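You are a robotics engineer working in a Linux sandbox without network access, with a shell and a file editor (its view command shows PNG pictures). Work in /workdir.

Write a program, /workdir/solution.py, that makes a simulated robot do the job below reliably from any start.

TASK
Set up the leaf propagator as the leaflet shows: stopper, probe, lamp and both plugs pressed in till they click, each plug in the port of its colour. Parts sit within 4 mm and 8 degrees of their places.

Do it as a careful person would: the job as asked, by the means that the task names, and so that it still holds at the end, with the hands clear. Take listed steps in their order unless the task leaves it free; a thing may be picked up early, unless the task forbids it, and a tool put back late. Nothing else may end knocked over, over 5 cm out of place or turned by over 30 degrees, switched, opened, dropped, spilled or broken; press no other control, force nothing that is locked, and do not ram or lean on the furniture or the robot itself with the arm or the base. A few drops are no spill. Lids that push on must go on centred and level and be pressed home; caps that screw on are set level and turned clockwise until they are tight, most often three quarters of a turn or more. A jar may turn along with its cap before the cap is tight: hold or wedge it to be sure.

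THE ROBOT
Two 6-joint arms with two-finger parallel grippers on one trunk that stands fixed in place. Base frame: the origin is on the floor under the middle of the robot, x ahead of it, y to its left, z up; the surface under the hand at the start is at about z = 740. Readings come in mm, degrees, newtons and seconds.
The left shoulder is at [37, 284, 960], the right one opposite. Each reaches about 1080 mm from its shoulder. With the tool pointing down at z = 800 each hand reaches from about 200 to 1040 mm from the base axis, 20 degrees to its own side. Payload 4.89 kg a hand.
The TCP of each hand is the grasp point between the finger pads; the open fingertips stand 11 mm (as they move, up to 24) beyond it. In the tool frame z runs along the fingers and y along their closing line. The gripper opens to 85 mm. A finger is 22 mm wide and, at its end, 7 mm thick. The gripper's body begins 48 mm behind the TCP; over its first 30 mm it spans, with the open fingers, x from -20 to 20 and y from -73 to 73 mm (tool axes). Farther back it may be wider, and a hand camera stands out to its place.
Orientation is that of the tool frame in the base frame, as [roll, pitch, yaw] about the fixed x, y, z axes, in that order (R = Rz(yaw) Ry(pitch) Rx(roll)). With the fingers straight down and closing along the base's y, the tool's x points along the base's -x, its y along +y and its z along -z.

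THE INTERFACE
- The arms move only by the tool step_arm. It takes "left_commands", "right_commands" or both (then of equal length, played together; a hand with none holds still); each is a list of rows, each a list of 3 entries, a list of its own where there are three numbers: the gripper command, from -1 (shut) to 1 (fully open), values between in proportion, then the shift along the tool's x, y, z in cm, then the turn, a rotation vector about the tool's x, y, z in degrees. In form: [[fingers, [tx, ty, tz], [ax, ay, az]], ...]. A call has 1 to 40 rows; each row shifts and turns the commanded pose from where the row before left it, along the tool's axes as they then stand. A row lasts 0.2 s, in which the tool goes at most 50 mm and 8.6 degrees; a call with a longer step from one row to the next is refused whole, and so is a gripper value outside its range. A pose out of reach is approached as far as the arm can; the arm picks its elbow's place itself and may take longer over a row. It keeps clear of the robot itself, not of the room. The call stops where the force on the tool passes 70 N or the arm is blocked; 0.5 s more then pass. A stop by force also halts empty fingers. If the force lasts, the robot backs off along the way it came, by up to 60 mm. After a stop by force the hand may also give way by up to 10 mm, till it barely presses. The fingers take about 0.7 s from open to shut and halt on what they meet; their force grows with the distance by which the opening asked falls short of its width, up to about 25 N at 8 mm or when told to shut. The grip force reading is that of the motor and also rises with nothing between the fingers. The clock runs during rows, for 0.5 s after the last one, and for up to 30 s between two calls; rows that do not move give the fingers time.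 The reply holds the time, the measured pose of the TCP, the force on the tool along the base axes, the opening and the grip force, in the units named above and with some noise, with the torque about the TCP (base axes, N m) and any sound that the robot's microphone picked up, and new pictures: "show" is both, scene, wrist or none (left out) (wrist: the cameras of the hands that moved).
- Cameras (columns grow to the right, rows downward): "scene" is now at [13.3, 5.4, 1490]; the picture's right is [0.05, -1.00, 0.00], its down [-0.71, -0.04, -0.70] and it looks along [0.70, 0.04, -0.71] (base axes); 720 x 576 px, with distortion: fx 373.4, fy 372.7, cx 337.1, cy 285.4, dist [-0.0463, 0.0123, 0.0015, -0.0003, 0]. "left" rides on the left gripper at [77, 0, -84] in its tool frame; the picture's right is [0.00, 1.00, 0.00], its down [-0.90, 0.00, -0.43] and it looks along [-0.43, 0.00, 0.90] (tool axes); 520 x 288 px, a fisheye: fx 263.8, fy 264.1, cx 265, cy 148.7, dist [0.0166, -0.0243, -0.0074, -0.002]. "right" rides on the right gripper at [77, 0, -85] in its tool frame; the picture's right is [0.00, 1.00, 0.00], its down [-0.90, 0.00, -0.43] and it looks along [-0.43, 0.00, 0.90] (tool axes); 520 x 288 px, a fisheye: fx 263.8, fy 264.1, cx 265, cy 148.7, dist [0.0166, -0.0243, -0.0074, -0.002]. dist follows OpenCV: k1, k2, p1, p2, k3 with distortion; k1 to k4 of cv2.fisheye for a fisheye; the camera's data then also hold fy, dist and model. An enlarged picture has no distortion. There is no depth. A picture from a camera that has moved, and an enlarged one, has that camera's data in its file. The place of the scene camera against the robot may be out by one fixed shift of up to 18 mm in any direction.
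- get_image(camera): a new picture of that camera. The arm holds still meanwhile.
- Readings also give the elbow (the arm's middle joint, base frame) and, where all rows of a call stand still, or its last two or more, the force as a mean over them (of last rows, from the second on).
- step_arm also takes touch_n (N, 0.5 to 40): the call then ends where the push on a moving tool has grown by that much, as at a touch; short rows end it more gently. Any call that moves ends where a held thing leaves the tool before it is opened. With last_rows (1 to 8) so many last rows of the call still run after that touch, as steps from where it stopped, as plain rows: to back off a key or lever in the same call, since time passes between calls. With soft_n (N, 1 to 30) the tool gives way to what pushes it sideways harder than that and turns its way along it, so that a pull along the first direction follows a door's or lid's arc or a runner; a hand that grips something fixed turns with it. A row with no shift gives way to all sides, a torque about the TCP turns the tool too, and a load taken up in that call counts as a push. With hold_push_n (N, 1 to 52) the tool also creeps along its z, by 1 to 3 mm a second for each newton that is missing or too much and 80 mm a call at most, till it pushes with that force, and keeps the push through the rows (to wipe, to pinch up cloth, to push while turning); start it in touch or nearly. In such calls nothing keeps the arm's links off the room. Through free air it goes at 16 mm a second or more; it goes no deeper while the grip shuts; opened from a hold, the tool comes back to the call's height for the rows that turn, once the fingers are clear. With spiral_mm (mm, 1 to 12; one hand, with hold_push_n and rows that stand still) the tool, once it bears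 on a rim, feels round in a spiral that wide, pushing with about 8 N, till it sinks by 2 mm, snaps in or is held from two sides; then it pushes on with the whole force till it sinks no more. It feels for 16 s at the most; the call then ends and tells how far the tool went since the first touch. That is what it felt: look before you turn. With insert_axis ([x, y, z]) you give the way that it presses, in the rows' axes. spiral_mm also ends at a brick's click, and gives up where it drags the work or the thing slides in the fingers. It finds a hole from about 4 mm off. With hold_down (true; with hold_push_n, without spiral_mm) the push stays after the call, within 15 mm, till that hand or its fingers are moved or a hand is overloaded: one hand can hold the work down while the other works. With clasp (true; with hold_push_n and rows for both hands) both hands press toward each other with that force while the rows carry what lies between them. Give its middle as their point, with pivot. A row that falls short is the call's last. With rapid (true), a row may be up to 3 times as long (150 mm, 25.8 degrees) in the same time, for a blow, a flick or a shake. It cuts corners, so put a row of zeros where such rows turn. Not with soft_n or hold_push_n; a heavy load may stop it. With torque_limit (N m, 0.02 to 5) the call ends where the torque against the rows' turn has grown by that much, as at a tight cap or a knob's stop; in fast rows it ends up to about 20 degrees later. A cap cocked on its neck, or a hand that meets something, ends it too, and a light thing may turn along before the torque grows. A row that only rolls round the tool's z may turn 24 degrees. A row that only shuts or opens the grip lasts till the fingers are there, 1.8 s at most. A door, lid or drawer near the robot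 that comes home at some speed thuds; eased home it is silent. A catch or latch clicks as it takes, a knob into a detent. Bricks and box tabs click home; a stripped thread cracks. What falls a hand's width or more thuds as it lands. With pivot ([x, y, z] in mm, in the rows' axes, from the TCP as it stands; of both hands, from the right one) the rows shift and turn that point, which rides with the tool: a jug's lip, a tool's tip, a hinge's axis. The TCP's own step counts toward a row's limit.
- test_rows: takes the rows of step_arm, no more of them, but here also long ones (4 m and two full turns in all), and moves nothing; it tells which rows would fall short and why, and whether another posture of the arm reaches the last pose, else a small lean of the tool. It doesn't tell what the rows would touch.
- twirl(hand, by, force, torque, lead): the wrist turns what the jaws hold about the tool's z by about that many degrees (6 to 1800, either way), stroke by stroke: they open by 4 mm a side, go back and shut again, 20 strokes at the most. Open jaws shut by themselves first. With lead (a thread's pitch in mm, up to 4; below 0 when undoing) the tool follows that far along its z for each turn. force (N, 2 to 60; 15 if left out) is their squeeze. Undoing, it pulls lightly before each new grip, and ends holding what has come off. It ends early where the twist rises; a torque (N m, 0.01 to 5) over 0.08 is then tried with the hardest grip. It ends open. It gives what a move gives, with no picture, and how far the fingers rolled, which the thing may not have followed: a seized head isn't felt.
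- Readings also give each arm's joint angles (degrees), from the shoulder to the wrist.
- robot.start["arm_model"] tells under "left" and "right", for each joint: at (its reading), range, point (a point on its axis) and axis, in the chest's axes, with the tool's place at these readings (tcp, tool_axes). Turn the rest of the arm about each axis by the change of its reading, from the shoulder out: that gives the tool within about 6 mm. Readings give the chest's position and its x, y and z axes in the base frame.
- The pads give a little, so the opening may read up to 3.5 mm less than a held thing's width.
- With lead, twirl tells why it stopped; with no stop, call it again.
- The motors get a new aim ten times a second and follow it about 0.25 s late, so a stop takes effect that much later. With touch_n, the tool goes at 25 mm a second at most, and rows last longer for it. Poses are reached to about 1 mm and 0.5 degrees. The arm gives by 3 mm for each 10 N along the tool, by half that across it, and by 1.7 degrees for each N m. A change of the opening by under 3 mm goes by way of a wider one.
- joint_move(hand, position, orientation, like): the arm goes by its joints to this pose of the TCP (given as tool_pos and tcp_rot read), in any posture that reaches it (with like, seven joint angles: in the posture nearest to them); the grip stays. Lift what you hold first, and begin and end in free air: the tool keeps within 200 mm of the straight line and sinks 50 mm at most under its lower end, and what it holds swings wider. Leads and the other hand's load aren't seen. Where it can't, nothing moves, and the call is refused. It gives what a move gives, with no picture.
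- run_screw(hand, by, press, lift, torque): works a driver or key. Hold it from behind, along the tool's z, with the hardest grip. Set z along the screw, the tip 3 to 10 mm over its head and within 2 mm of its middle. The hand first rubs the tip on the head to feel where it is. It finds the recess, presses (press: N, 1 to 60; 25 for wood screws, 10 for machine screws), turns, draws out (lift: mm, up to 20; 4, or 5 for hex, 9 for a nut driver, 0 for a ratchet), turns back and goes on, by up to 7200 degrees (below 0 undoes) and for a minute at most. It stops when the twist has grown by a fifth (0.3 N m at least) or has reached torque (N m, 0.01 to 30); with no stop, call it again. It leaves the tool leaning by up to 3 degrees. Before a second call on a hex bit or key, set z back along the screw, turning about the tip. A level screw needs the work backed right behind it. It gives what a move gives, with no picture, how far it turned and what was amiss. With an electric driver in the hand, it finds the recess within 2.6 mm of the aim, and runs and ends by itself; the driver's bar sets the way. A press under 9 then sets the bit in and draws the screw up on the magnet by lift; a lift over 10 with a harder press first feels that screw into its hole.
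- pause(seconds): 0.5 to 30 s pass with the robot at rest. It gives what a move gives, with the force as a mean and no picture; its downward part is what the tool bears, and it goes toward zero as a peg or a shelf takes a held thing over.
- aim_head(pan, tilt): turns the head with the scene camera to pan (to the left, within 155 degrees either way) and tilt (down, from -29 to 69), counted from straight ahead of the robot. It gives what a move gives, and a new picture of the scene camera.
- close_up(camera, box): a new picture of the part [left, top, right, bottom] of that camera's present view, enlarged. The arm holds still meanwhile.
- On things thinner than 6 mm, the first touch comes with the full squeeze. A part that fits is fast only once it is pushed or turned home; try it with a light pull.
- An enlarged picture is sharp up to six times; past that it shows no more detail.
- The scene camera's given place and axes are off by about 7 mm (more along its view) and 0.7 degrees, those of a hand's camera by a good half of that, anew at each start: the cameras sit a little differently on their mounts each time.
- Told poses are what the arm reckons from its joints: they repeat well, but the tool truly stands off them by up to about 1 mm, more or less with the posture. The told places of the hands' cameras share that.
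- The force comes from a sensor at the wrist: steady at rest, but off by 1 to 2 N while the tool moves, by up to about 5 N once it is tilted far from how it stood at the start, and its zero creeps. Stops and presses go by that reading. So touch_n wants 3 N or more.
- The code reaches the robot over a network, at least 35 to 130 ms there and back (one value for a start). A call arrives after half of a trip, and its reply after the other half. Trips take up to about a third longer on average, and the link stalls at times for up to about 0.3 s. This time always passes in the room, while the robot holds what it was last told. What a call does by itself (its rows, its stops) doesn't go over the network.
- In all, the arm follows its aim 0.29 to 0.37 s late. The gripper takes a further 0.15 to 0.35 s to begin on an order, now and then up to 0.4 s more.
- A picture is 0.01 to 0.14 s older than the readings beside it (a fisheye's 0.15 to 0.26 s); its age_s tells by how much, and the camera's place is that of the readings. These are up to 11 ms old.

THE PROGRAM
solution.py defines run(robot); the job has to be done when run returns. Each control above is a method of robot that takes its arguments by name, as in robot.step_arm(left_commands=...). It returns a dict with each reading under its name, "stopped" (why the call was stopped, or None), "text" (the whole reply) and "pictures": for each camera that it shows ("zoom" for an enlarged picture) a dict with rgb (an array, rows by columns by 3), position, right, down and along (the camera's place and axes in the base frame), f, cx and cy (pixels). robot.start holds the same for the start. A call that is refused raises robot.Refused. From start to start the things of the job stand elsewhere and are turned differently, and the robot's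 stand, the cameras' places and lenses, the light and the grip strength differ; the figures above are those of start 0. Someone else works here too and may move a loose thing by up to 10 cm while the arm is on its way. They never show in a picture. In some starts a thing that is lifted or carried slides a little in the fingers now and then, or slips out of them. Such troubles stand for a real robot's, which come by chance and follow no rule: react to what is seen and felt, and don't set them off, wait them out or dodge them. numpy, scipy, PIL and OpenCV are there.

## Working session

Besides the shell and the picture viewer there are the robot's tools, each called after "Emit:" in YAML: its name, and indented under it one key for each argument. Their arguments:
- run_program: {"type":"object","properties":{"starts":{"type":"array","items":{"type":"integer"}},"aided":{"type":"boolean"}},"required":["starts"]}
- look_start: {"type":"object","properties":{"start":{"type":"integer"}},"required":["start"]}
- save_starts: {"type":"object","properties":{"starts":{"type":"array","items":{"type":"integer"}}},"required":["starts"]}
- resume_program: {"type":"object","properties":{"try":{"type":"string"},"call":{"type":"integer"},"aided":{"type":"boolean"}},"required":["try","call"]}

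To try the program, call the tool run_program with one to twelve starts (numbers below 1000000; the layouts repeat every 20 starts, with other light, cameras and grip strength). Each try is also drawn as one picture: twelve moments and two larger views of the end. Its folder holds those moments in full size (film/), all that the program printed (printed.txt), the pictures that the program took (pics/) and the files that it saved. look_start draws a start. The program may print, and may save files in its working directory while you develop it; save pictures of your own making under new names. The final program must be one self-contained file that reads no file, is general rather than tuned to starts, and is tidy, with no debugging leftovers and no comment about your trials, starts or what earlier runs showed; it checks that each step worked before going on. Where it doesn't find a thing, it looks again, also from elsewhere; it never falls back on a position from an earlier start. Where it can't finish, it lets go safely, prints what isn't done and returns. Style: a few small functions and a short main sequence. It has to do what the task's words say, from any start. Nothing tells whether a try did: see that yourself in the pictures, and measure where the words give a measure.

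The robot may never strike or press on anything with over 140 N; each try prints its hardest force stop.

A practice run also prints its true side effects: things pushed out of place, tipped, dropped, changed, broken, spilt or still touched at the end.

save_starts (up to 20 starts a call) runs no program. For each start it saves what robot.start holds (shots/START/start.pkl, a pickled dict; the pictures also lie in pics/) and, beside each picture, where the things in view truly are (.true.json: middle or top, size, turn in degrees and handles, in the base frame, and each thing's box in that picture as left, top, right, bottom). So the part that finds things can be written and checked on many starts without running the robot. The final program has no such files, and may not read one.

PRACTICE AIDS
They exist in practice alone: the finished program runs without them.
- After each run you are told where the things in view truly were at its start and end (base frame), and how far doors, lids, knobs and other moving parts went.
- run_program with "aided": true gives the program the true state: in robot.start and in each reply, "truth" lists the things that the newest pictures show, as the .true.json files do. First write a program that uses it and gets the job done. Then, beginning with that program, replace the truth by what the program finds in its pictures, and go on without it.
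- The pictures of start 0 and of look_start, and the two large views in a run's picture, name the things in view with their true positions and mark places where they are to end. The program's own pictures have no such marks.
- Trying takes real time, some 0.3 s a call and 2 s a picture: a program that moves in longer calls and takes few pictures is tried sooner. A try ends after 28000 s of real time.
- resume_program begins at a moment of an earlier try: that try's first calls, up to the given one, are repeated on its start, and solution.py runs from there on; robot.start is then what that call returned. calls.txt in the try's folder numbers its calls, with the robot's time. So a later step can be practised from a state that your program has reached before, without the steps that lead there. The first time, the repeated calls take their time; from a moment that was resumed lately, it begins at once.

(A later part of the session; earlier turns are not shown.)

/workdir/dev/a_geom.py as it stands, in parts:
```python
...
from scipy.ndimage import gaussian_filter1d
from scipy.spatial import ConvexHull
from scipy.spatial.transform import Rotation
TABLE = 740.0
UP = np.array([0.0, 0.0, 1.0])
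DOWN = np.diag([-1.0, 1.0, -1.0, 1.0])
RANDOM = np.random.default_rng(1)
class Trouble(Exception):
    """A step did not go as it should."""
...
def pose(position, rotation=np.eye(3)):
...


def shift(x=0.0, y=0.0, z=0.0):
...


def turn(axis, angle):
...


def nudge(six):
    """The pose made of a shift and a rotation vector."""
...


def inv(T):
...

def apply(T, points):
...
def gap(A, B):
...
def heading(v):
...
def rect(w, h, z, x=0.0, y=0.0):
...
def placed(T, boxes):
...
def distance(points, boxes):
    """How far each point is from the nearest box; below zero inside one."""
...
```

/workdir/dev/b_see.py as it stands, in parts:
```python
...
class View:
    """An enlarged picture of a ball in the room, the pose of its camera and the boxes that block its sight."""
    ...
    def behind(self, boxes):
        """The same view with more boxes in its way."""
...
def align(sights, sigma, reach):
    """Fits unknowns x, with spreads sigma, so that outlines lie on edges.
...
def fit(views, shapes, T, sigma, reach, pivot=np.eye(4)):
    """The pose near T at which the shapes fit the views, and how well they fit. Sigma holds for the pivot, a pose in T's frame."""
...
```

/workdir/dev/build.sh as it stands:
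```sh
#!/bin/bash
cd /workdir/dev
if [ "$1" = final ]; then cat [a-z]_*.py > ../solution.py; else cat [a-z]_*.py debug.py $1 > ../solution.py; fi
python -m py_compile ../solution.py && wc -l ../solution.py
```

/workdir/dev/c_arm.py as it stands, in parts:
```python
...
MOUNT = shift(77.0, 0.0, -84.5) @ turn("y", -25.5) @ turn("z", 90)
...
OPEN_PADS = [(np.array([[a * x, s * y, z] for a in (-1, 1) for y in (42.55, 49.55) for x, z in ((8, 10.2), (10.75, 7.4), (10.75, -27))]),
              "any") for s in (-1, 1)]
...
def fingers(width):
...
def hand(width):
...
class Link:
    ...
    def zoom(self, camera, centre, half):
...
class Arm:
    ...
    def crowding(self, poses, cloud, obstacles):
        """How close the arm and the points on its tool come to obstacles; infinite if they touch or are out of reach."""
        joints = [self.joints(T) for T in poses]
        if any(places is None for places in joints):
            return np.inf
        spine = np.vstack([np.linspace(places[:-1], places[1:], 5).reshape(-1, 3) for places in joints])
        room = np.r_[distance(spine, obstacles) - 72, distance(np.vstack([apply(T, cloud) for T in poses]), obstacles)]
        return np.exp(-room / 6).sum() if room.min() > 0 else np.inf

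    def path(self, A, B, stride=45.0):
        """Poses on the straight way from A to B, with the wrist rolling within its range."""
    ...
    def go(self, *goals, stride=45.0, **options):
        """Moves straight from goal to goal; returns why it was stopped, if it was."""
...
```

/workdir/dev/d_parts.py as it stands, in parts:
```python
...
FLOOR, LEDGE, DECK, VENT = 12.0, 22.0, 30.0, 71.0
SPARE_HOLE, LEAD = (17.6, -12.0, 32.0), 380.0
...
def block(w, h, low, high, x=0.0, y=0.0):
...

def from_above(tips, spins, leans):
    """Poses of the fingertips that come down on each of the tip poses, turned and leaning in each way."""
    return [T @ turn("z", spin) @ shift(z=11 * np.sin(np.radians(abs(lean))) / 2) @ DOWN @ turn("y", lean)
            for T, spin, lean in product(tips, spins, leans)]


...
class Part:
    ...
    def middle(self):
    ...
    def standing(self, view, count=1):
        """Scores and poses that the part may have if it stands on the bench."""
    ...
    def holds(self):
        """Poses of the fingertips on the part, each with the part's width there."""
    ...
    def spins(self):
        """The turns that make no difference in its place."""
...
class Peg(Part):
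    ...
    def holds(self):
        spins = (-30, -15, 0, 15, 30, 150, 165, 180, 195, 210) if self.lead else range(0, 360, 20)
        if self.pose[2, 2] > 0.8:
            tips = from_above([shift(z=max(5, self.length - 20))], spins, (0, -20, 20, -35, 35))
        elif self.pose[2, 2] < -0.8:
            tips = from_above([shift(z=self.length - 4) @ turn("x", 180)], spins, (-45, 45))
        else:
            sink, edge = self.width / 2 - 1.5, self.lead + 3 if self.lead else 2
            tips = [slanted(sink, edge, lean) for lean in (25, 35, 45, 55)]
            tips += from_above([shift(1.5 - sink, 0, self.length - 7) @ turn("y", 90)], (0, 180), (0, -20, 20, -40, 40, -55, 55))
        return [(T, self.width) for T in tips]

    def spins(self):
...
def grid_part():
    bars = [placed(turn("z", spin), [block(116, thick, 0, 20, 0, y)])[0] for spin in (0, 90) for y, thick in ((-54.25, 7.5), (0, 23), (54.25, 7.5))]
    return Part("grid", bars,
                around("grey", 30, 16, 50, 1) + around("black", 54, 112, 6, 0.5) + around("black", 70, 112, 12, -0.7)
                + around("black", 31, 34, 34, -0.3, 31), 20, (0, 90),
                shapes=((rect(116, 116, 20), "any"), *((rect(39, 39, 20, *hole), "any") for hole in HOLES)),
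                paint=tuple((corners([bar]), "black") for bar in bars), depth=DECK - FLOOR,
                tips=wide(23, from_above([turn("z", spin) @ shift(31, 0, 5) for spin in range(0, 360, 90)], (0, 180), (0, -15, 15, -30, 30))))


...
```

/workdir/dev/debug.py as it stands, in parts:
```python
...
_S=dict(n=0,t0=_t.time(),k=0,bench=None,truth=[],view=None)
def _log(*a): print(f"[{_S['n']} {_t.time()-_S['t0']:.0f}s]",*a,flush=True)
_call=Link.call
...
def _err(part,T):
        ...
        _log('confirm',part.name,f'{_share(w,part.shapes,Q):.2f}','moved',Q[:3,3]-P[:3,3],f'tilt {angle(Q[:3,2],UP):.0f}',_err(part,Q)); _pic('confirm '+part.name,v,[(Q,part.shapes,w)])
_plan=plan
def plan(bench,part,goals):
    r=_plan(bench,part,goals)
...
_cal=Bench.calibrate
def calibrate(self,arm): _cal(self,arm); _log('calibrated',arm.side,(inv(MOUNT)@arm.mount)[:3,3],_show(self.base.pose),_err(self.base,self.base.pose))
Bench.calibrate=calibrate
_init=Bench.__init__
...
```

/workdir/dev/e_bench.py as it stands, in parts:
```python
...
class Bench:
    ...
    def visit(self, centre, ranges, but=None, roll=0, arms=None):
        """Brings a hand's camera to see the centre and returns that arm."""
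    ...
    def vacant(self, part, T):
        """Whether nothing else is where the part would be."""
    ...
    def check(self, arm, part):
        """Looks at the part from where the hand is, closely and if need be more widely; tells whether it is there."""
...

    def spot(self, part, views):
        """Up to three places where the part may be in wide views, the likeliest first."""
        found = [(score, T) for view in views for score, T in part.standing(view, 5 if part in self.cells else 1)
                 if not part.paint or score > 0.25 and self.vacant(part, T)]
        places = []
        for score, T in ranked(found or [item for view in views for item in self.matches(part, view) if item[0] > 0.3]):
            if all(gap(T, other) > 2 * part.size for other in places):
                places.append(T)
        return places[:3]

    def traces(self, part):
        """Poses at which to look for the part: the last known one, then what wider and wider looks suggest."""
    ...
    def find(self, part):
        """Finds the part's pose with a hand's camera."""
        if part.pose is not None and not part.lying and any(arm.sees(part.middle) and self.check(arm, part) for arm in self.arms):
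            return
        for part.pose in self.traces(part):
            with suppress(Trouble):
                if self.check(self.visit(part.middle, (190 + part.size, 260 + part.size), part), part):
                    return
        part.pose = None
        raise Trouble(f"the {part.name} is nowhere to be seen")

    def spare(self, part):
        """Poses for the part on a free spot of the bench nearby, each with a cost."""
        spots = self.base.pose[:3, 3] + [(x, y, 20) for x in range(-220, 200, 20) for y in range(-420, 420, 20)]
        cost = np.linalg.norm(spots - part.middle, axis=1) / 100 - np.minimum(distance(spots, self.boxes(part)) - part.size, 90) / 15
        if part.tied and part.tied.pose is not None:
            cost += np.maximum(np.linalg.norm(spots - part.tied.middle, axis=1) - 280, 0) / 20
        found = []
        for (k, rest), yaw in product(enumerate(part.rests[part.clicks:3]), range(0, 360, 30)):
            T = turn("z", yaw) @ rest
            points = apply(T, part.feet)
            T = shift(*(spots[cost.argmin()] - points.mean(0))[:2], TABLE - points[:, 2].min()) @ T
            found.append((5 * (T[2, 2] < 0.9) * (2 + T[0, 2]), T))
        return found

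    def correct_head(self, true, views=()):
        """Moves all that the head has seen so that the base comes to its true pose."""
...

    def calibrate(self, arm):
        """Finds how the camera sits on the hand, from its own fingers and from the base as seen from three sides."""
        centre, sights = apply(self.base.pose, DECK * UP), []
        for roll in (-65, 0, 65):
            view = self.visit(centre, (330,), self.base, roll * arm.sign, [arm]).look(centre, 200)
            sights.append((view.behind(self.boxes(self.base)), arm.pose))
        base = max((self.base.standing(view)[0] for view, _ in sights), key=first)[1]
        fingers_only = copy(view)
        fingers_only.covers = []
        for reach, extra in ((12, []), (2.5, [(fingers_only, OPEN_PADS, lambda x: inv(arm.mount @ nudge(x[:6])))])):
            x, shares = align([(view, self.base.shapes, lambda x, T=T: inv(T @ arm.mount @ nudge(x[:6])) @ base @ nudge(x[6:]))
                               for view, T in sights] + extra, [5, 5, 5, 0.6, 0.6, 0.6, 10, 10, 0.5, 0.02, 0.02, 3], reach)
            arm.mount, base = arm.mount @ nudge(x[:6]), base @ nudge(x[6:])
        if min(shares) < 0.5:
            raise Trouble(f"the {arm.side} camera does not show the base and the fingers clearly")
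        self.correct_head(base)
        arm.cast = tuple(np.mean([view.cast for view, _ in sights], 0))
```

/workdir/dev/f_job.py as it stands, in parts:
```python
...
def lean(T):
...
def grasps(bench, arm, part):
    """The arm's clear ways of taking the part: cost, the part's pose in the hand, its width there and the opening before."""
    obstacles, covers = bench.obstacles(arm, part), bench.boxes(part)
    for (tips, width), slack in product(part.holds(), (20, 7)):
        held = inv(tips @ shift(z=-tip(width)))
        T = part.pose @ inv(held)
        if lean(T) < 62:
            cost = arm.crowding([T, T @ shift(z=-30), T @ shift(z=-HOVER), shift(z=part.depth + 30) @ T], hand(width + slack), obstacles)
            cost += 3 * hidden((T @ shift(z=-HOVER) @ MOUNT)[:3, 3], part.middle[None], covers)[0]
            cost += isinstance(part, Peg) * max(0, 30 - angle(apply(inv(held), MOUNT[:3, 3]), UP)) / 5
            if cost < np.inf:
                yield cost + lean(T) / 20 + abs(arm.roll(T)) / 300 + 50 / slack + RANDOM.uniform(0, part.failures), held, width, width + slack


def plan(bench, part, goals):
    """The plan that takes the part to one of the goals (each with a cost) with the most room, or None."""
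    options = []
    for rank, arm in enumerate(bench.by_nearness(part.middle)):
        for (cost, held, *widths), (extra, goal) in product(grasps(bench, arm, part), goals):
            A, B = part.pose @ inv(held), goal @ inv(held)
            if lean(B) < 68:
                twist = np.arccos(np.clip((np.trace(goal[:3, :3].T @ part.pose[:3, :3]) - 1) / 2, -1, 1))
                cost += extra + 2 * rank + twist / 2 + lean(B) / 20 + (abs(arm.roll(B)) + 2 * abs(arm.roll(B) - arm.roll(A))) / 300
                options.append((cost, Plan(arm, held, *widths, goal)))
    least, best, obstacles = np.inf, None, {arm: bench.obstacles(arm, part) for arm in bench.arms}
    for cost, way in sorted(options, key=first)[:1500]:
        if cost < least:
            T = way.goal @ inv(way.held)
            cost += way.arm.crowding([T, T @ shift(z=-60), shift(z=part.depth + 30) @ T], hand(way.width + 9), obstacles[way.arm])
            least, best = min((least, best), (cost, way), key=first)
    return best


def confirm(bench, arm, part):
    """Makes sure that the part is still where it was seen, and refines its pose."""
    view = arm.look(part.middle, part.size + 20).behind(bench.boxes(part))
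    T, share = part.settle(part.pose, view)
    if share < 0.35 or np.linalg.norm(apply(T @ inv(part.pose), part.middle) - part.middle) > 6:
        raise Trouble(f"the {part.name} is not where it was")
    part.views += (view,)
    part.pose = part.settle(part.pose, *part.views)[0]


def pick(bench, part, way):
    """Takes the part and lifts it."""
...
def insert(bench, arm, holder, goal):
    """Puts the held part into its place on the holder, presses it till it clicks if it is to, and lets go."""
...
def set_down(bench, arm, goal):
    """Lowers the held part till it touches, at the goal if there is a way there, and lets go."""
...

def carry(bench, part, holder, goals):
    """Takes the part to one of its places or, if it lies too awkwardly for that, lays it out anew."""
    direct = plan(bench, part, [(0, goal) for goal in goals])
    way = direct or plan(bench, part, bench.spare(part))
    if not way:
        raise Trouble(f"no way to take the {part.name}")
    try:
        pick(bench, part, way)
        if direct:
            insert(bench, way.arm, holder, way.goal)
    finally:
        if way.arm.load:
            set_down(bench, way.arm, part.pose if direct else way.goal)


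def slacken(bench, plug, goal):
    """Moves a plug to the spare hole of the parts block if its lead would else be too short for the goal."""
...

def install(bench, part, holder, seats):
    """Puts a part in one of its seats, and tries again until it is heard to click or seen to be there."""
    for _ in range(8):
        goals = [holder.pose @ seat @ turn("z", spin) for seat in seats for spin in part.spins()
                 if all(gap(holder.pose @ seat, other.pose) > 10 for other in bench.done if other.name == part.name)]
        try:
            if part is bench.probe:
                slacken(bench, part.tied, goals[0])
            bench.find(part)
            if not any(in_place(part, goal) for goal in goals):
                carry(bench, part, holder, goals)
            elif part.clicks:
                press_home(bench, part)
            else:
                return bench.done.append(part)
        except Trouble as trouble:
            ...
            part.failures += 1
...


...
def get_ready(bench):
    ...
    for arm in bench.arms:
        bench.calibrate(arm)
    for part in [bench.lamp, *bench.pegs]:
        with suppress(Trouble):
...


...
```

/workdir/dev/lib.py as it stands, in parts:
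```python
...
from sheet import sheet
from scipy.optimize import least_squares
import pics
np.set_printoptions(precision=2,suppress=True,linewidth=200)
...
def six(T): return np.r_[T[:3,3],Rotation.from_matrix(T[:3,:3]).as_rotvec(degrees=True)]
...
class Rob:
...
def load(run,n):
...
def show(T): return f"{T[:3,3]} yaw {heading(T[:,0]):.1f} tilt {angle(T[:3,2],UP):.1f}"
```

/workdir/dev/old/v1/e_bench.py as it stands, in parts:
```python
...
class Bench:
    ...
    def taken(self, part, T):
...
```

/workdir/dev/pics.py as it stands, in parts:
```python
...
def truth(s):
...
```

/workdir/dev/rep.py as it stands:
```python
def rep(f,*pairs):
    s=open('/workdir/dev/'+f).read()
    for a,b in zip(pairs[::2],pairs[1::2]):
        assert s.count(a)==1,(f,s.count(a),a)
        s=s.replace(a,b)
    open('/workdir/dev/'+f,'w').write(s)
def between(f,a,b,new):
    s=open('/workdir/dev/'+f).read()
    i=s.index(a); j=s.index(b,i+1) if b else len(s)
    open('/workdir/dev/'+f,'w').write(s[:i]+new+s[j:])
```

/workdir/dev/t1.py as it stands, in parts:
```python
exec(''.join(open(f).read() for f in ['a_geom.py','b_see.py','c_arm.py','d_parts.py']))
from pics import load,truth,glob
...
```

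```bash
cd /workdir/dev; export OMP_NUM_THREADS=1; python - <<'E'
from rep import *
rep('a_geom.py','from scipy.spatial import ConvexHull','from scipy.optimize import least_squares\nfrom scipy.spatial import ConvexHull')
between('e_bench.py','    def calibrate(self, arm):',None,'''    def calibrate(self, arm, rolls):
        """Finds how the camera sits on the hand, from its own fingers and from the base as seen from three sides."""
        centre, sights, points = apply(self.base.pose, DECK * UP), [], rect(226, 183, DECK)
        for roll in rolls:
            view = self.visit(centre, (330,), self.base, roll * arm.sign, [arm]).look(centre, 200).behind(self.boxes(self.base))
            seen = fit([view], self.base.shapes, self.base.standing(view)[0][1], [10, 10, 10, 1, 1, 3], 10)[0]
            sights.append((view, arm.pose, inv(view.pose) @ seen))
        mount, base, sigma = arm.mount, shift(*seen[:2, 3], TABLE) @ turn("z", heading(seen[:, 0])), [5, 5, 5, 0.6, 0.6, 0.6, 20, 20, 0.5, 0.02, 0.02, 3]
        x = least_squares(lambda x: np.concatenate([x / sigma, *((apply(T @ mount @ nudge(x[:6]) @ seen, points) - apply(base @ nudge(x[6:]), points)).ravel()
                                                                 for _, T, seen in sights)]), np.zeros(12), loss="soft_l1").x
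        fingers_only = copy(view)
        fingers_only.covers = []
        for reach, extra in ((5, []), (2.5, [(fingers_only, OPEN_PADS, lambda x: inv(mount @ nudge(x[:6])))])):
            mount, base = mount @ nudge(x[:6]), base @ nudge(x[6:])
            x, shares = align([(view, self.base.shapes, lambda x, T=T: inv(T @ mount @ nudge(x[:6])) @ base @ nudge(x[6:]))
                               for view, T, _ in sights] + extra, sigma, reach)
        if min(shares[:3]) > 0.5:
            arm.mount, arm.cast = mount @ nudge(x[:6]), tuple(np.mean([view.cast for view, *_ in sights], 0))
            self.correct_head(base @ nudge(x[6:]))
        return min(shares[:3]) > 0.5
''')
between('e_bench.py','    def spare(self, part):','        found = []\n        for (k, rest)','''    def spare(self, part):
        """Poses for the part on a free spot of the bench nearby, each with a cost."""
        spots, boxes = self.base.pose[:3, 3] + [(x, y, 20) for x in range(-260, 200, 20) for y in range(-420, 420, 20)], self.boxes(part)
        cost = np.linalg.norm(spots - part.middle, axis=1) / 200 + np.maximum(460 - spots[:, 0], 0) / 20 + RANDOM.uniform(0, part.failures / 2, len(spots))
        cost -= np.minimum(distance(spots, boxes) - part.size, 110) / 15 + np.minimum(distance(spots + 150 * UP, boxes), 220) / 30
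        if part.tied and part.tied.pose is not None:
            cost += np.maximum(np.linalg.norm(spots - part.tied.middle, axis=1) - 280, 0) / 20
''')
rep('f_job.py','''        bench.calibrate(arm)
''','''        if not any(bench.calibrate(arm, rolls) for rolls in ((-65, 0, 65), (100, 30, -40), (-100, -30, 40))):
            raise Trouble(f"the {arm.side} camera does not show the base clearly")
''',
'product(part.holds(), (20, 7))','product(part.holds(), (8,) if part.lying and part.tied else (20, 7))',
'if lean(B) < 68:','if lean(B) < 80:',
'''    if share < 0.35 or np.linalg.norm(apply(T @ inv(part.pose), part.middle) - part.middle) > 6:
        raise Trouble(f"the {part.name} is not where it was")
    part.views += (view,)
''','''    moved = np.linalg.norm(apply(T @ inv(part.pose), part.middle) - part.middle)
    if share < 0.35 or moved > 6:
        raise Trouble(f"the {part.name} is not where it was")
    part.views = (*part.views, view) if moved < 2.5 else (view,)
''')
between('f_job.py','def carry(','def install(','''def haul(bench, arm, part):
    """With the other end of its lead in the hand, lifts a part out of a tight corner and lowers it onto a free spot."""
    spare, obstacles = min(bench.spare(part), key=first)[1], bench.obstacles(arm)
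    above = [pose([*xy, TABLE + LEAD + 180], arm.pose[:3, :3]) for xy in np.linspace(part.middle[:2], spare[:2, 3], 20)]
    above = [T for T in above if arm.crowding([T], hand(0), obstacles) < 3]
    if above and not arm.go(above[0], above[-1], shift(z=-160) @ above[-1], stride=10, touch_n=6):
        part.pose = spare


def carry(bench, part, holder, goals, hauling=False):
    """Takes the part to one of its places or, if it lies too awkwardly for that, lays it out anew."""
    direct = plan(bench, part, [(0, goal) for goal in goals])
    way = direct or plan(bench, part, bench.spare(part))
    if not way and part is bench.probe:
        return park(bench, part.tied, hauling=True)
    if not way:
        raise Trouble(f"no way to take the {part.name}")
    try:
        pick(bench, part, way)
        if hauling:
            haul(bench, way.arm, part.tied)
        if direct:
            insert(bench, way.arm, holder, way.goal)
    finally:
        if way.arm.load:
            set_down(bench, way.arm, part.pose if direct else way.goal)


def park(bench, plug, hauling=False):
    """Moves a plug to the spare hole of the parts block, or back to its own place if that hole is taken."""
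    bench.find(bench.block)
    bench.find(plug)
    hole = bench.block.pose @ shift(*SPARE_HOLE)
    hole = hole if bench.vacant(plug, hole) else plug.pose
    if hauling or gap(plug.pose, hole) > 10:
        carry(bench, plug, bench.block, [hole @ turn("z", spin) for spin in plug.spins()], hauling)


def too_short(bench, part, goal):
    """Whether the part's lead would not reach the goal unless its plug is parked nearer."""
    reach = max(LEAD - 40, gap(bench.block.pose @ shift(*SPARE_HOLE), goal) + 30)
    return part is bench.probe and part.tied.pose is not None and gap(part.tied.pose, goal) > reach


''')
rep('f_job.py','''            if part is bench.probe:
                slacken(bench, part.tied, goals[0])
            bench.find(part)
''','''            bench.find(part)
''','''def carry(bench, part, holder, goals, hauling=False):
    """Takes the part to one of its places or, if it lies too awkwardly for that, lays it out anew."""
    direct = plan(bench, part, [(0, goal) for goal in goals])
    way = direct or plan(bench, part, bench.spare(part))
    if not way and part is bench.probe:
        return park(bench, part.tied, hauling=True)
''','''def carry(bench, part, holder, goals, hauling=False):
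    """Takes the part to one of its places or, if it lies too awkwardly for that, lays it out anew."""
    direct = plan(bench, part, [(0, goal) for goal in goals])
    way = direct or plan(bench, part, bench.spare(part))
    if part is bench.probe and (not way or too_short(bench, part.tied, goals[0]) and part.failures < 3):
        return park(bench, part.tied, hauling=not way)
''')
between('f_job.py','def too_short(','def install(','''def too_short(bench, plug, goal):
    """Whether the plug's lead would not reach the goal unless the plug is parked nearer."""
    hole = bench.block.pose @ shift(*SPARE_HOLE)
    return plug.pose is not None and bench.vacant(plug, hole) and gap(plug.pose, goal) > max(LEAD - 40, gap(hole, goal) + 30)


''')
rep('f_job.py','''    if hauling or gap(plug.pose, hole) > 10:
        carry(bench, plug, bench.block, [hole @ turn("z", spin) for spin in plug.spins()], hauling)
''','''    carry(bench, plug, bench.block, [hole @ turn("z", spin) for spin in plug.spins()], hauling)
''','for _ in range(8):','for _ in range(12):')
rep('d_parts.py','for lean in (25, 35, 45, 55)]','for lean in (15, 25, 35, 45, 55)]',
'''def from_above(tips, spins, leans):
    """Poses of the fingertips that come down on each of the tip poses, turned and leaning in each way."""
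    return [T @ turn("z", spin) @ shift(z=11 * np.sin(np.radians(abs(lean))) / 2) @ DOWN @ turn("y", lean)
''','''def from_above(tips, spins, leans, beyond=0):
    """Poses of the fingertips that come down on each of the tip poses, or beyond it, turned and leaning in each way."""
    return [T @ turn("z", spin) @ shift(z=11 * np.sin(np.radians(abs(lean))) / 2) @ DOWN @ turn("y", lean) @ shift(z=beyond)
''','shift(31, 0, 5) for spin in range(0, 360, 90)], (0, 180), (0, -15, 15, -30, 30))))','shift(31, 0, 13) for spin in range(0, 360, 90)], (0, 180), (0, -15, 15, -28, 28), 8)))')
rep('c_arm.py','room = np.r_[distance(spine, obstacles) - 72,','room = np.r_[distance(spine, obstacles) - np.resize([72, 70, 70, 60], len(spine)),')
rep('debug.py','''def _log(*a): print(f"[{_S['n']} {_t.time()-_S['t0']:.0f}s]",*a,flush=True)''','''_print=print; _LOG=open('log.txt','w')
def _log(*a): _print(f"[{_S['n']} {_t.time()-_S['t0']:.0f}s]",*a,flush=True,file=_LOG)
def print(*a): _log(*a); _print(_S['n'],' '.join(map(str,a))[:70])''',
'''def calibrate(self,arm): _cal(self,arm); _log(''','''def calibrate(self,arm,rolls): ok=_cal(self,arm,rolls); _log(ok,''',
'''_err(self.base,self.base.pose))
''','''_err(self.base,self.base.pose)); return ok
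''')
E
cat > log.sh <<'E'
#!/bin/bash
# log.sh RUN [from] [to] [width]
f=$(ls /workdir/runs/$1/log.txt /workdir/runs/$1/printed.txt 2>/dev/null | head -1)
sed 's/[a-z]* joints allow a turn[^]]*\]//; s/the commanded pose now lies on.*got//; s/stopped in row [0-9]* ([a-z]* hand): the force on the tool changed by as much as was asked;/TOUCH/; s/stopped in row 5 ([a-z]* hand)://; s/; the commanded pose is now the measured one//; s/the [a-z]* tool went since the first touch/went/; s/.insert_axis.: array([^)]*)//; s/  */ /g' $f | awk -v a=${2:-0} -v b=${3:-99999} '{ if (match($0,/^\[[0-9]+/)) n=substr($0,2,RLENGTH-1)+0; if (n>=a && n<=b) print }' | grep -Ev '^\[[0-9]+ [0-9]+s\] (left|right) [0-9]+ (\{.touch_n.: 6\} )?\[.*\| *$' | cut -c1-${4:-230}
E
cat > /tmp/c.py <<'E'
import sys; sys.path.insert(0,'/workdir/dev')
from lib import *
for s in (8,12,3,1,15,18):
  fs=sorted(glob.glob(f'../runs/019_start{s}/pics/*zoom.png'))[3:9]
  for k in range(len(fs)//3):
    b=Bench(Rob(s)); arm=b.arms[k]; it=iter(fs[3*k:3*k+3]); b.base.pose=shift(649,-65,740)@turn('z',-90)
    class A:
        def look(self,c,r):
            d=pics.load(next(it)); C=pose(d['position'],np.array([d[k] for k in('right','down','along')]).T); T=C@inv(MOUNT)
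            b.link.state={**b.link.state,arm.side+'_tool_pos':T[:3,3],arm.side+'_tcp_rot':Rotation.from_matrix(T[:3,:3]).as_euler('xyz',degrees=True)}
            return View(d,C,[*pics.truth(s)['propagator base'][0]['centre'][:2],770],200,placed(T,fingers(85.3)))
    b.visit=lambda *a:A(); print(s,b.calibrate(arm,(0,0,0)),six(inv(MOUNT)@arm.mount),show(b.base.pose))
  os.system(f'grep calibrated ../runs/019_start{s}/printed.txt | cut -c1-100')
E
python /tmp/c.py; python t10.py $(seq 0 19)
```

```text
[15 86s] calibrated left [ 2.9  1.4 -1.9] [ 749.  -114.8  740.1] yaw -90.0 tilt 0.0 true [749.0, -11
[25 109s] calibrated right [0.6 0.6 1.4] [ 748.3 -115.9  740.1] yaw -90.1 tilt 0.0 true [749.0, -115
[15 84s] calibrated left [-2.1  5.3  3.6] [648.9 -64.6 740.2] yaw -89.9 tilt 0.0 true [649.0, -65.0,
[25 107s] calibrated right [ 0.4 -2.4  0.1] [648.3 -65.  740. ] yaw -90.0 tilt 0.0 true [649.0, -65.
[15 86s] calibrated left [-2.7  4.2 -1. ] [648.3 -14.6 739.9] yaw -90.1 tilt 0.0 true [649.0, -15.0,
[25 109s] calibrated right [-1.6 -1.8 -8.7] [648.1 -15.1 739.9] yaw -90.0 tilt 0.0 true [649.0, -15.
[15 67s] calibrated left [-3.3 -0.3 -1. ] [598.9  35.4 740.1] yaw -90.0 tilt 0.0 true [598.0, 35.0, 
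[25 91s] calibrated right [-2.1 -0.3 -3.3] [598.3  35.2 739.9] yaw -90.0 tilt 0.0 true [598.0, 35.0,
[15 81s] calibrated left [-1.1  3.1 -4.2] [648.  -15.5 739.8] yaw -90.0 tilt 0.0 true [649.0, -15.0,
[25 106s] calibrated right [-2.8  1.  -1.6] [648.9 -15.9 740. ] yaw -90.1 tilt 0.0 true [649.0, -15.
8 True [ 3.49  4.69  5.72  0.12  0.63 -0.29] [650.33 -65.22 740.15] yaw -90.0 tilt 0.0
12 True [ 3.12  1.33 -1.69  0.09 -0.04 -0.41] [ 750.58 -114.68  740.33] yaw -90.1 tilt 0.0
12 True [ 0.51  0.61  1.36  0.06 -0.15 -0.33] [ 747.02 -116.67  740.03] yaw -90.1 tilt 0.0
3 True [-2.04  4.91  3.8  -0.41 -0.12 -0.27] [649.1  -66.57 740.42] yaw -89.9 tilt 0.0
3 True [ 0.37 -2.37  0.13 -0.05  0.14  0.38] [647.75 -63.64 739.99] yaw -89.9 tilt 0.0
1 True [-2.77  4.02 -0.52 -0.13 -0.08 -0.  ] [647.03 -13.95 739.97] yaw -89.9 tilt 0.0
1 True [-1.76 -1.74 -8.67  0.14 -0.2   0.36] [650.12 -14.84 739.92] yaw -89.9 tilt 0.0
15 True [-3.35 -0.25 -0.92  0.04  0.09  0.26] [597.23  35.85 740.34] yaw -89.9 tilt 0.0
15 True [-1.72 -0.31 -3.24 -0.02 -0.08 -0.05] [600.51  35.02 740.03] yaw -90.1 tilt 0.0
18 True [-1.13  3.15 -4.01 -0.01  0.28  0.38] [648.75 -14.   740.01] yaw -90.0 tilt 0.0
18 True [-2.66  1.05 -1.6   0.14  0.2   0.03] [648.82 -17.99 739.98] yaw -90.2 tilt 0.0
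0 [ 739. -461.  749.] pin 71 tilt 76 wall -174 relay right lean 14>14 w 16/24 side 0
1 [ 732. -554.  748.] pin -12 tilt 90 wall -81 relay None
2 [ 671. -108.  749.] pin 164 tilt 76 wall -478 DIRECT right lean 26>50 w 16/24 side 0
3 [ 776. -121.  748.] pin 97 tilt 90 wall -563 relay left lean 20>34 w 16/24 side 0
4 [ 556. -115.  748.] pin -47 tilt 78 wall -468 relay None
5 [840. -79. 749.] pin -43 tilt 76 wall -557 DIRECT right lean 26>50 w 16/24 side 0
6 [ 789. -539.  748.] pin -141 tilt 78 wall -146 relay None
7 [780. -27. 748.] pin -67 tilt 78 wall -558 DIRECT right lean 28>50 w 16/24 side 0
8 [ 654. -267.  748.] pin -138 tilt 90 wall -420 DIRECT right lean 40>50 w 16/24 side 0
9 [ 504. -128.  749.] pin 33 tilt 75 wall -505 DIRECT right lean 25>50 w 16/24 side 0
10 [ 680. -491.  748.] pin -114 tilt 81 wall -92 DIRECT right lean 31>50 w 16/24 side 0
11 [ 665. -304.  748.] pin -147 tilt 90 wall -281 relay right lean 20>34 w 16/24 side 0
12 [ 887. -277.  758.] pin 87 tilt 90 wall -457 relay None
13 [ 629. -372.  748.] pin -7 tilt 78 wall -212 DIRECT right lean 8>70 w 16/24 side 0
14 [ 772. -449.  748.] pin -59 tilt 78 wall -134 DIRECT right lean 13>65 w 16/24 side 0
15 [ 710. -280.  775.] pin -180 tilt 0 wall -304 DIRECT right lean 20>20 w 16/36 side 0
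16 [ 866. -175.  748.] pin 140 tilt 78 wall -456 DIRECT right lean 3>75 w 16/24 side 0
17 [ 641. -238.  749.] pin -84 tilt 75 wall -346 relay right lean 15>14 w 16/24 side 0
18 [ 770. -315.  749.] pin -88 tilt 75 wall -320 DIRECT right lean 0>75 w 16/24 side 0
19 [ 760. -492.  748.] pin -6 tilt 90 wall -144 DIRECT right lean 20>70 w 16/24 side -0
```

```bash
cd /workdir/dev; export OMP_NUM_THREADS=1; python - <<'E'
from rep import *
rep('e_bench.py','''        for part.pose in self.traces(part):
            with suppress(Trouble):
                if self.check(self.visit(part.middle, (190 + part.size, 260 + part.size), part), part):
                    return
''','''        for part.pose in self.traces(part):
            if self.inspect(part):
                return
''','''    def spot(self, part, views):''','''    def inspect(self, part):
        """Goes to look at the part where it is thought to be; tells whether it is there."""
        with suppress(Trouble):
            return self.check(self.visit(part.middle, (190 + part.size, 260 + part.size), part), part)
        return False

    def spot(self, part, views):''')
rep('f_job.py','    bench.find(bench.block)\n','    bench.inspect(bench.block)\n','    for part in [bench.lamp, *bench.pegs]:','    bench.inspect(bench.block)\n    for part in [bench.lamp, *bench.pegs]:')
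rep('debug.py','_plan=plan\n','''_haul=haul
def haul(bench,arm,part):
    def go(*goals,**k):
        for g in goals:
            r=Arm.go(arm,g,**k); im=bench.link.zoom('scene',np.array([470,230]),np.array([200,160]))['rgb']; cv2.imwrite(f"d{_S['n']:03d}.jpg",im[:,:,::-1])
            _log('haul',g[:3,3],r,[t['centre'] for t in _S['truth'] if t['name']=='blue probe'])
            if r: return r
    arm.go=go
    try: _haul(bench,arm,part)
    finally: del arm.go
_plan=plan
''')
E
./build.sh
```

```text
1412 ../solution.py
```

Emit:
run_program:
  starts: [12,1,4,6,18,3,8,11]
  aided: true

```text
start 12: the program ran to its end; ended at 953 s after 382 calls; force stops 0; side effects: none; picture: runs/021_start12/film.png
truly, at the start (base frame, mm): cell grid middle [988.0, 9.0, 750.0], turned 45.0 degrees; leaf cutting cell middle [712.0, 304.0, 765.0], turned 118.0 degrees; leaf cutting cell middle [849.0, 144.0, 765.0], turned 19.0 degrees; leaf cutting cell middle [646.0, 184.0, 765.0], turned 57.0 degrees; leaf cutting cell middle [690.0, 395.0, 765.0], turned -89.0 degrees; clear dome middle [870.0, 302.0, 780.0], turned -69.0 degrees; vent stopper middle [850.0, -508.0, 774.0], turned -93.0 degrees; blue probe middle [887.0, -277.0, 758.0], turned -3.0 degrees; grow lamp middle [788.0, -275.0, 835.0], turned -93.0 degrees; yellow plug middle [823.0, -347.0, 779.0], turned -93.0 degrees; blue plug middle [818.0, -467.0, 779.0], turned -93.0 degrees; lamp lead middle [735.0, -315.0, 755.0]; propagator base middle [749.0, -115.0, 755.0], turned -90.0 degrees
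truly, at the end (base frame, mm): cell grid middle [735.0, -80.0, 762.0], turned 0.0 degrees; leaf cutting cell middle [766.0, -111.0, 777.0], turned 90.0 degrees; leaf cutting cell middle [704.0, -111.0, 777.0], turned 0.0 degrees; leaf cutting cell middle [767.0, -50.0, 777.0], turned 90.0 degrees; leaf cutting cell middle [704.0, -49.0, 777.0], turned -89.0 degrees; clear dome middle [736.0, -81.0, 802.0], turned -90.0 degrees; vent stopper middle [736.0, -41.0, 835.0], turned -97.0 degrees; blue probe middle [735.0, -121.0, 835.0], turned -35.0 degrees; grow lamp middle [766.0, -80.0, 835.0], turned -90.0 degrees; yellow plug middle [780.0, -193.0, 777.0], turned -51.0 degrees; blue plug middle [705.0, -193.0, 777.0], turned 138.0 degrees
253 Trying again: the probe is not where it was
276 Trying again: the right hand fell short: stopped in row 14 (right hand
293 Trying again: the right hand fell short: stopped in row 8 (right hand)
382 Not done: nothing

start 1: the program ran to its end; ended at 797 s after 351 calls; force stops 0; side effects: none; picture: runs/021_start1/film.png
truly, at the start (base frame, mm): cell grid middle [862.0, 211.0, 750.0], turned -107.0 degrees; leaf cutting cell middle [607.0, 358.0, 765.0], turned 68.0 degrees; leaf cutting cell middle [737.0, 153.0, 765.0], turned 96.0 degrees; leaf cutting cell middle [590.0, 261.0, 765.0], turned 114.0 degrees; leaf cutting cell middle [374.0, 95.0, 765.0], turned 163.0 degrees; clear dome middle [820.0, 465.0, 780.0], turned -16.0 degrees; vent stopper middle [750.0, -475.0, 774.0], turned -76.0 degrees; blue probe middle [732.0, -554.0, 748.0], turned -102.0 degrees; grow lamp middle [623.0, -270.0, 835.0], turned -76.0 degrees; yellow plug middle [678.0, -328.0, 779.0], turned -76.0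 degrees; blue plug middle [707.0, -445.0, 779.0], turned -76.0 degrees; lamp lead middle [584.0, -323.0, 755.0]; parts block middle [700.0, -366.0, 756.0], turned -76.0 degrees; propagator leaflet middle [899.0, -387.0, 873.0], turned -91.0 degrees; propagator base middle [649.0, -15.0, 755.0], turned -90.0 degrees; probe lead middle [632.0, -548.0, 758.0]
truly, at the end (base frame, mm): cell grid middle [635.0, 20.0, 762.0], turned -90.0 degrees; leaf cutting cell middle [605.0, 51.0, 777.0], turned 89.0 degrees; leaf cutting cell middle [666.0, -11.0, 777.0], turned 90.0 degrees; leaf cutting cell middle [605.0, -11.0, 777.0], turned 90.0 degrees; leaf cutting cell middle [666.0, 51.0, 777.0], turned -180.0 degrees; clear dome middle [634.0, 20.0, 802.0], turned -90.0 degrees; vent stopper middle [634.0, 60.0, 835.0], turned -86.0 degrees; blue probe middle [634.0, -20.0, 835.0], turned -27.0 degrees; grow lamp middle [667.0, 20.0, 835.0], turned -90.0 degrees; yellow plug middle [680.0, -93.0, 777.0], turned -119.0 degrees; blue plug middle [605.0, -93.0, 777.0], turned 139.0 degrees
249 Trying again: the right hand fell short: stopped in row 4 (right hand)
351 Not done: nothing

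start 4: the program ran to its end; ended at 851 s after 357 calls; force stops 0; side effects: none; picture: runs/021_start4/film.png
truly, at the start (base frame, mm): cell grid middle [848.0, 66.0, 750.0], turned -11.0 degrees; leaf cutting cell middle [525.0, 441.0, 765.0], turned 96.0 degrees; leaf cutting cell middle [431.0, 262.0, 765.0], turned 5.0 degrees; leaf cutting cell middle [663.0, 300.0, 765.0], turned 105.0 degrees; leaf cutting cell middle [861.0, 266.0, 765.0], turned -90.0 degrees; clear dome middle [680.0, 443.0, 780.0], turned -93.0 degrees; vent stopper middle [741.0, -361.0, 774.0], turned -86.0 degrees; blue probe middle [556.0, -115.0, 748.0], turned -137.0 degrees; grow lamp middle [651.0, -138.0, 835.0], turned -86.0 degrees; yellow plug middle [695.0, -204.0, 779.0], turned -86.0 degrees; blue plug middle [704.0, -324.0, 779.0], turned -86.0 degrees; probe lead middle [564.0, -265.0, 749.0]; parts block middle [710.0, -246.0, 756.0], turned -86.0 degrees; lamp lead middle [603.0, -184.0, 755.0]; propagator leaflet middle [881.0, -323.0, 873.0], turned -89.0 degrees; propagator base middle [598.0, 35.0, 755.0], turned -90.0 degrees
truly, at the end (base frame, mm): cell grid middle [585.0, 70.0, 762.0], turned -1.0 degrees; leaf cutting cell middle [615.0, 101.0, 777.0], turned 89.0 degrees; leaf cutting cell middle [555.0, 102.0, 777.0], turned -2.0 degrees; leaf cutting cell middle [615.0, 38.0, 777.0], turned 88.0 degrees; leaf cutting cell middle [553.0, 40.0, 777.0], turned -91.0 degrees; clear dome middle [585.0, 71.0, 802.0], turned -90.0 degrees; vent stopper middle [585.0, 111.0, 835.0], turned -86.0 degrees; blue probe middle [586.0, 31.0, 835.0], turned -6.0 degrees; grow lamp middle [616.0, 70.0, 835.0], turned -90.0 degrees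; yellow plug middle [630.0, -43.0, 776.0], turned -47.0 degrees; blue plug middle [555.0, -43.0, 777.0], turned -73.0 degrees
241 Trying again: the right hand fell short: stopped in row 5 (right hand)
252 Trying again: the right hand fell short: stopped in row 4 (right hand)
357 Not done: nothing

start 6: the program ran to its end; ended at 890 s after 396 calls; force stops 0; side effects: none; picture: runs/021_start6/film.png
truly, at the start (base frame, mm): cell grid middle [768.0, 194.0, 750.0], turned 65.0 degrees; leaf cutting cell middle [546.0, 374.0, 765.0], turned 30.0 degrees; leaf cutting cell middle [484.0, 249.0, 765.0], turned 3.0 degrees; leaf cutting cell middle [476.0, 161.0, 765.0], turned 114.0 degrees; leaf cutting cell middle [579.0, 132.0, 765.0], turned 90.0 degrees; clear dome middle [693.0, 381.0, 780.0], turned 178.0 degrees; vent stopper middle [771.0, -487.0, 774.0], turned -86.0 degrees; blue probe middle [789.0, -539.0, 748.0], turned 129.0 degrees; grow lamp middle [680.0, -263.0, 835.0], turned -86.0 degrees; yellow plug middle [724.0, -330.0, 779.0], turned -86.0 degrees; blue plug middle [734.0, -449.0, 779.0], turned -86.0 degrees; lamp lead middle [633.0, -309.0, 755.0]; parts block middle [740.0, -371.0, 756.0], turned -86.0 degrees; propagator leaflet middle [912.0, -410.0, 873.0], turned -86.0 degrees; probe lead middle [710.0, -508.0, 758.0]; propagator base middle [649.0, -65.0, 755.0], turned -90.0 degrees
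truly, at the end (base frame, mm): cell grid middle [635.0, -29.0, 762.0], turned 90.0 degrees; leaf cutting cell middle [665.0, -60.0, 777.0], turned 0.0 degrees; leaf cutting cell middle [665.0, 1.0, 777.0], turned 0.0 degrees; leaf cutting cell middle [604.0, -60.0, 777.0], turned 91.0 degrees; leaf cutting cell middle [604.0, 2.0, 777.0], turned 90.0 degrees; clear dome middle [635.0, -31.0, 802.0], turned -90.0 degrees; vent stopper middle [635.0, 9.0, 835.0], turned -90.0 degrees; blue probe middle [635.0, -71.0, 835.0], turned 164.0 degrees; grow lamp middle [667.0, -30.0, 835.0], turned -90.0 degrees; yellow plug middle [680.0, -143.0, 777.0], turned -63.0 degrees; blue plug middle [605.0, -143.0, 777.0], turned -146.0 degrees
286 Trying again: the fingers did not close on the lamp
318 Trying again: the blue plug is not where it was
330 Trying again: the blue plug is not where it was
342 Trying again: the blue plug is not where it was
354 Trying again: the blue plug is not where it was
396 Not done: nothing

start 18: the simulator could not run this start; take another

start 3: the program ran to its end; ended at 1123 s after 452 calls; force stops 0; side effects: none; picture: runs/021_start3/film.png
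truly, at the start (base frame, mm): cell grid middle [866.0, -31.0, 750.0], turned 122.0 degrees; leaf cutting cell middle [614.0, 107.0, 765.0], turned 103.0 degrees; leaf cutting cell middle [734.0, 114.0, 765.0], turned 43.0 degrees; leaf cutting cell middle [768.0, 227.0, 765.0], turned 20.0 degrees; leaf cutting cell middle [902.0, 151.0, 765.0], turned -99.0 degrees; clear dome middle [420.0, 373.0, 780.0], turned -96.0 degrees; vent stopper middle [782.0, -490.0, 774.0], turned -90.0 degrees; blue probe middle [776.0, -121.0, 748.0], turned 7.0 degrees; grow lamp middle [709.0, -260.0, 835.0], turned -90.0 degrees; yellow plug middle [748.0, -330.0, 779.0], turned -90.0 degrees; blue plug middle [832.0, -122.0, 747.0], turned 8.0 degrees; lamp lead middle [658.0, -302.0, 755.0]; propagator base middle [649.0, -65.0, 755.0], turned -90.0 degrees; parts block middle [760.0, -372.0, 756.0], turned -90.0 degrees; probe lead middle [810.0, -220.0, 758.0]
truly, at the end (base frame, mm): cell grid middle [635.0, -30.0, 762.0], turned 90.0 degrees; leaf cutting cell middle [604.0, 1.0, 777.0], turned 90.0 degrees; leaf cutting cell middle [605.0, -60.0, 777.0], turned 0.0 degrees; leaf cutting cell middle [666.0, -60.0, 777.0], turned 0.0 degrees; leaf cutting cell middle [665.0, 2.0, 777.0], turned -90.0 degrees; clear dome middle [634.0, -29.0, 802.0], turned -90.0 degrees; vent stopper middle [634.0, 11.0, 835.0], turned -82.0 degrees; blue probe middle [634.0, -69.0, 835.0], turned 167.0 degrees; grow lamp middle [663.0, -31.0, 834.0], turned -90.0 degrees; yellow plug middle [680.0, -143.0, 777.0], turned -62.0 degrees; blue plug middle [605.0, -143.0, 776.0], turned 139.0 degrees
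239 Trying again: the probe did not go in
276 Trying again: the probe is not where it was
285 Trying again: the probe is not where it was
294 Trying again: the probe is not where it was
303 Trying again: the probe is not where it was
318 Trying again: the probe is not where it was
452 Not done: nothing

start 8: the program did not end by itself; ended at 483 s after 254 calls; force stops 0; side effects: none; picture: runs/021_start8/film.png
truly, at the start (base frame, mm): cell grid middle [862.0, 72.0, 750.0], turned 110.0 degrees; leaf cutting cell middle [467.0, 338.0, 765.0], turned 25.0 degrees; leaf cutting cell middle [520.0, 113.0, 765.0], turned 78.0 degrees; leaf cutting cell middle [491.0, 199.0, 765.0], turned 116.0 degrees; leaf cutting cell middle [745.0, 141.0, 765.0], turned -104.0 degrees; clear dome middle [735.0, 338.0, 780.0], turned 0.0 degrees; vent stopper middle [755.0, -524.0, 774.0], turned -82.0 degrees; blue probe middle [654.0, -267.0, 748.0], turned 132.0 degrees; grow lamp middle [652.0, -306.0, 835.0], turned -82.0 degrees; yellow plug middle [700.0, -370.0, 779.0], turned -82.0 degrees; blue plug middle [716.0, -489.0, 779.0], turned -82.0 degrees; probe lead middle [602.0, -375.0, 755.0]; lamp lead middle [607.0, -355.0, 755.0]; propagator base middle [649.0, -65.0, 755.0], turned -90.0 degrees; parts block middle [717.0, -411.0, 756.0], turned -82.0 degrees
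truly, at the end (base frame, mm): cell grid middle [635.0, -29.0, 762.0], turned 90.0 degrees; leaf cutting cell middle [667.0, -61.0, 777.0], turned 0.0 degrees; leaf cutting cell middle [666.0, 1.0, 777.0], turned 90.0 degrees; leaf cutting cell middle [605.0, -61.0, 777.0], turned 90.0 degrees; leaf cutting cell middle [604.0, 2.0, 777.0], turned -90.0 degrees; clear dome middle [635.0, -30.0, 802.0], turned -90.0 degrees; vent stopper middle [635.0, 10.0, 835.0], turned -101.0 degrees; blue probe middle [654.0, -267.0, 748.0], turned 132.0 degrees; grow lamp middle [652.0, -306.0, 835.0], turned -82.0 degrees; yellow plug middle [700.0, -370.0, 779.0], turned -82.0 degrees; blue plug middle [708.0, -430.0, 779.0], turned -71.0 degrees; lamp lead middle [607.0, -355.0, 755.0]; probe lead middle [592.0, -357.0, 755.0]; propagator base middle [649.0, -65.0, 755.0], turned -90.0 degrees; parts block middle [717.0, -411.0, 756.0], turned -82.0 degrees; propagator leaflet middle [923.0, -407.0, 873.0], turned -87.0 degrees
62 Trying again: the left hand fell short: stopped in row 6 (left hand):

start 11: the program ran to its end; ended at 1151 s after 440 calls; force stops 0; side effects: none; picture: runs/021_start11/film.png
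truly, at the start (base frame, mm): cell grid middle [914.0, 208.0, 750.0], turned -99.0 degrees; leaf cutting cell middle [466.0, 182.0, 765.0], turned 72.0 degrees; leaf cutting cell middle [736.0, 249.0, 765.0], turned -50.0 degrees; leaf cutting cell middle [618.0, 353.0, 765.0], turned -45.0 degrees; leaf cutting cell middle [902.0, 58.0, 765.0], turned -139.0 degrees; clear dome middle [875.0, 442.0, 780.0], turned -155.0 degrees; vent stopper middle [779.0, -412.0, 774.0], turned -84.0 degrees; blue probe middle [665.0, -304.0, 748.0], turned 123.0 degrees; grow lamp middle [682.0, -191.0, 835.0], turned -84.0 degrees; yellow plug middle [729.0, -257.0, 779.0], turned -84.0 degrees; blue plug middle [741.0, -376.0, 779.0], turned -84.0 degrees; probe lead middle [615.0, -364.0, 753.0]; parts block middle [745.0, -298.0, 756.0], turned -84.0 degrees; lamp lead middle [637.0, -239.0, 755.0]; propagator base middle [699.0, 35.0, 755.0], turned -90.0 degrees; propagator leaflet middle [964.0, -269.0, 873.0], turned -97.0 degrees
truly, at the end (base frame, mm): cell grid middle [685.0, 70.0, 762.0], turned -90.0 degrees; leaf cutting cell middle [716.0, 101.0, 777.0], turned 90.0 degrees; leaf cutting cell middle [653.0, 39.0, 777.0], turned -89.0 degrees; leaf cutting cell middle [715.0, 39.0, 777.0], turned -89.0 degrees; leaf cutting cell middle [654.0, 101.0, 777.0], turned 180.0 degrees; clear dome middle [686.0, 70.0, 802.0], turned -90.0 degrees; vent stopper middle [686.0, 110.0, 835.0], turned -88.0 degrees; blue probe middle [686.0, 30.0, 835.0], turned 17.0 degrees; grow lamp middle [717.0, 70.0, 835.0], turned -90.0 degrees; yellow plug middle [730.0, -43.0, 777.0], turned -141.0 degrees; blue plug middle [655.0, -43.0, 776.0], turned -61.0 degrees
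150 Trying again: the left hand fell short: stopped in row 15 (left hand):
269 Trying again: the left hand fell short: None
330 Trying again: the lamp did not go in
371 Trying again: the lamp did not go in
440 Not done: nothing
```

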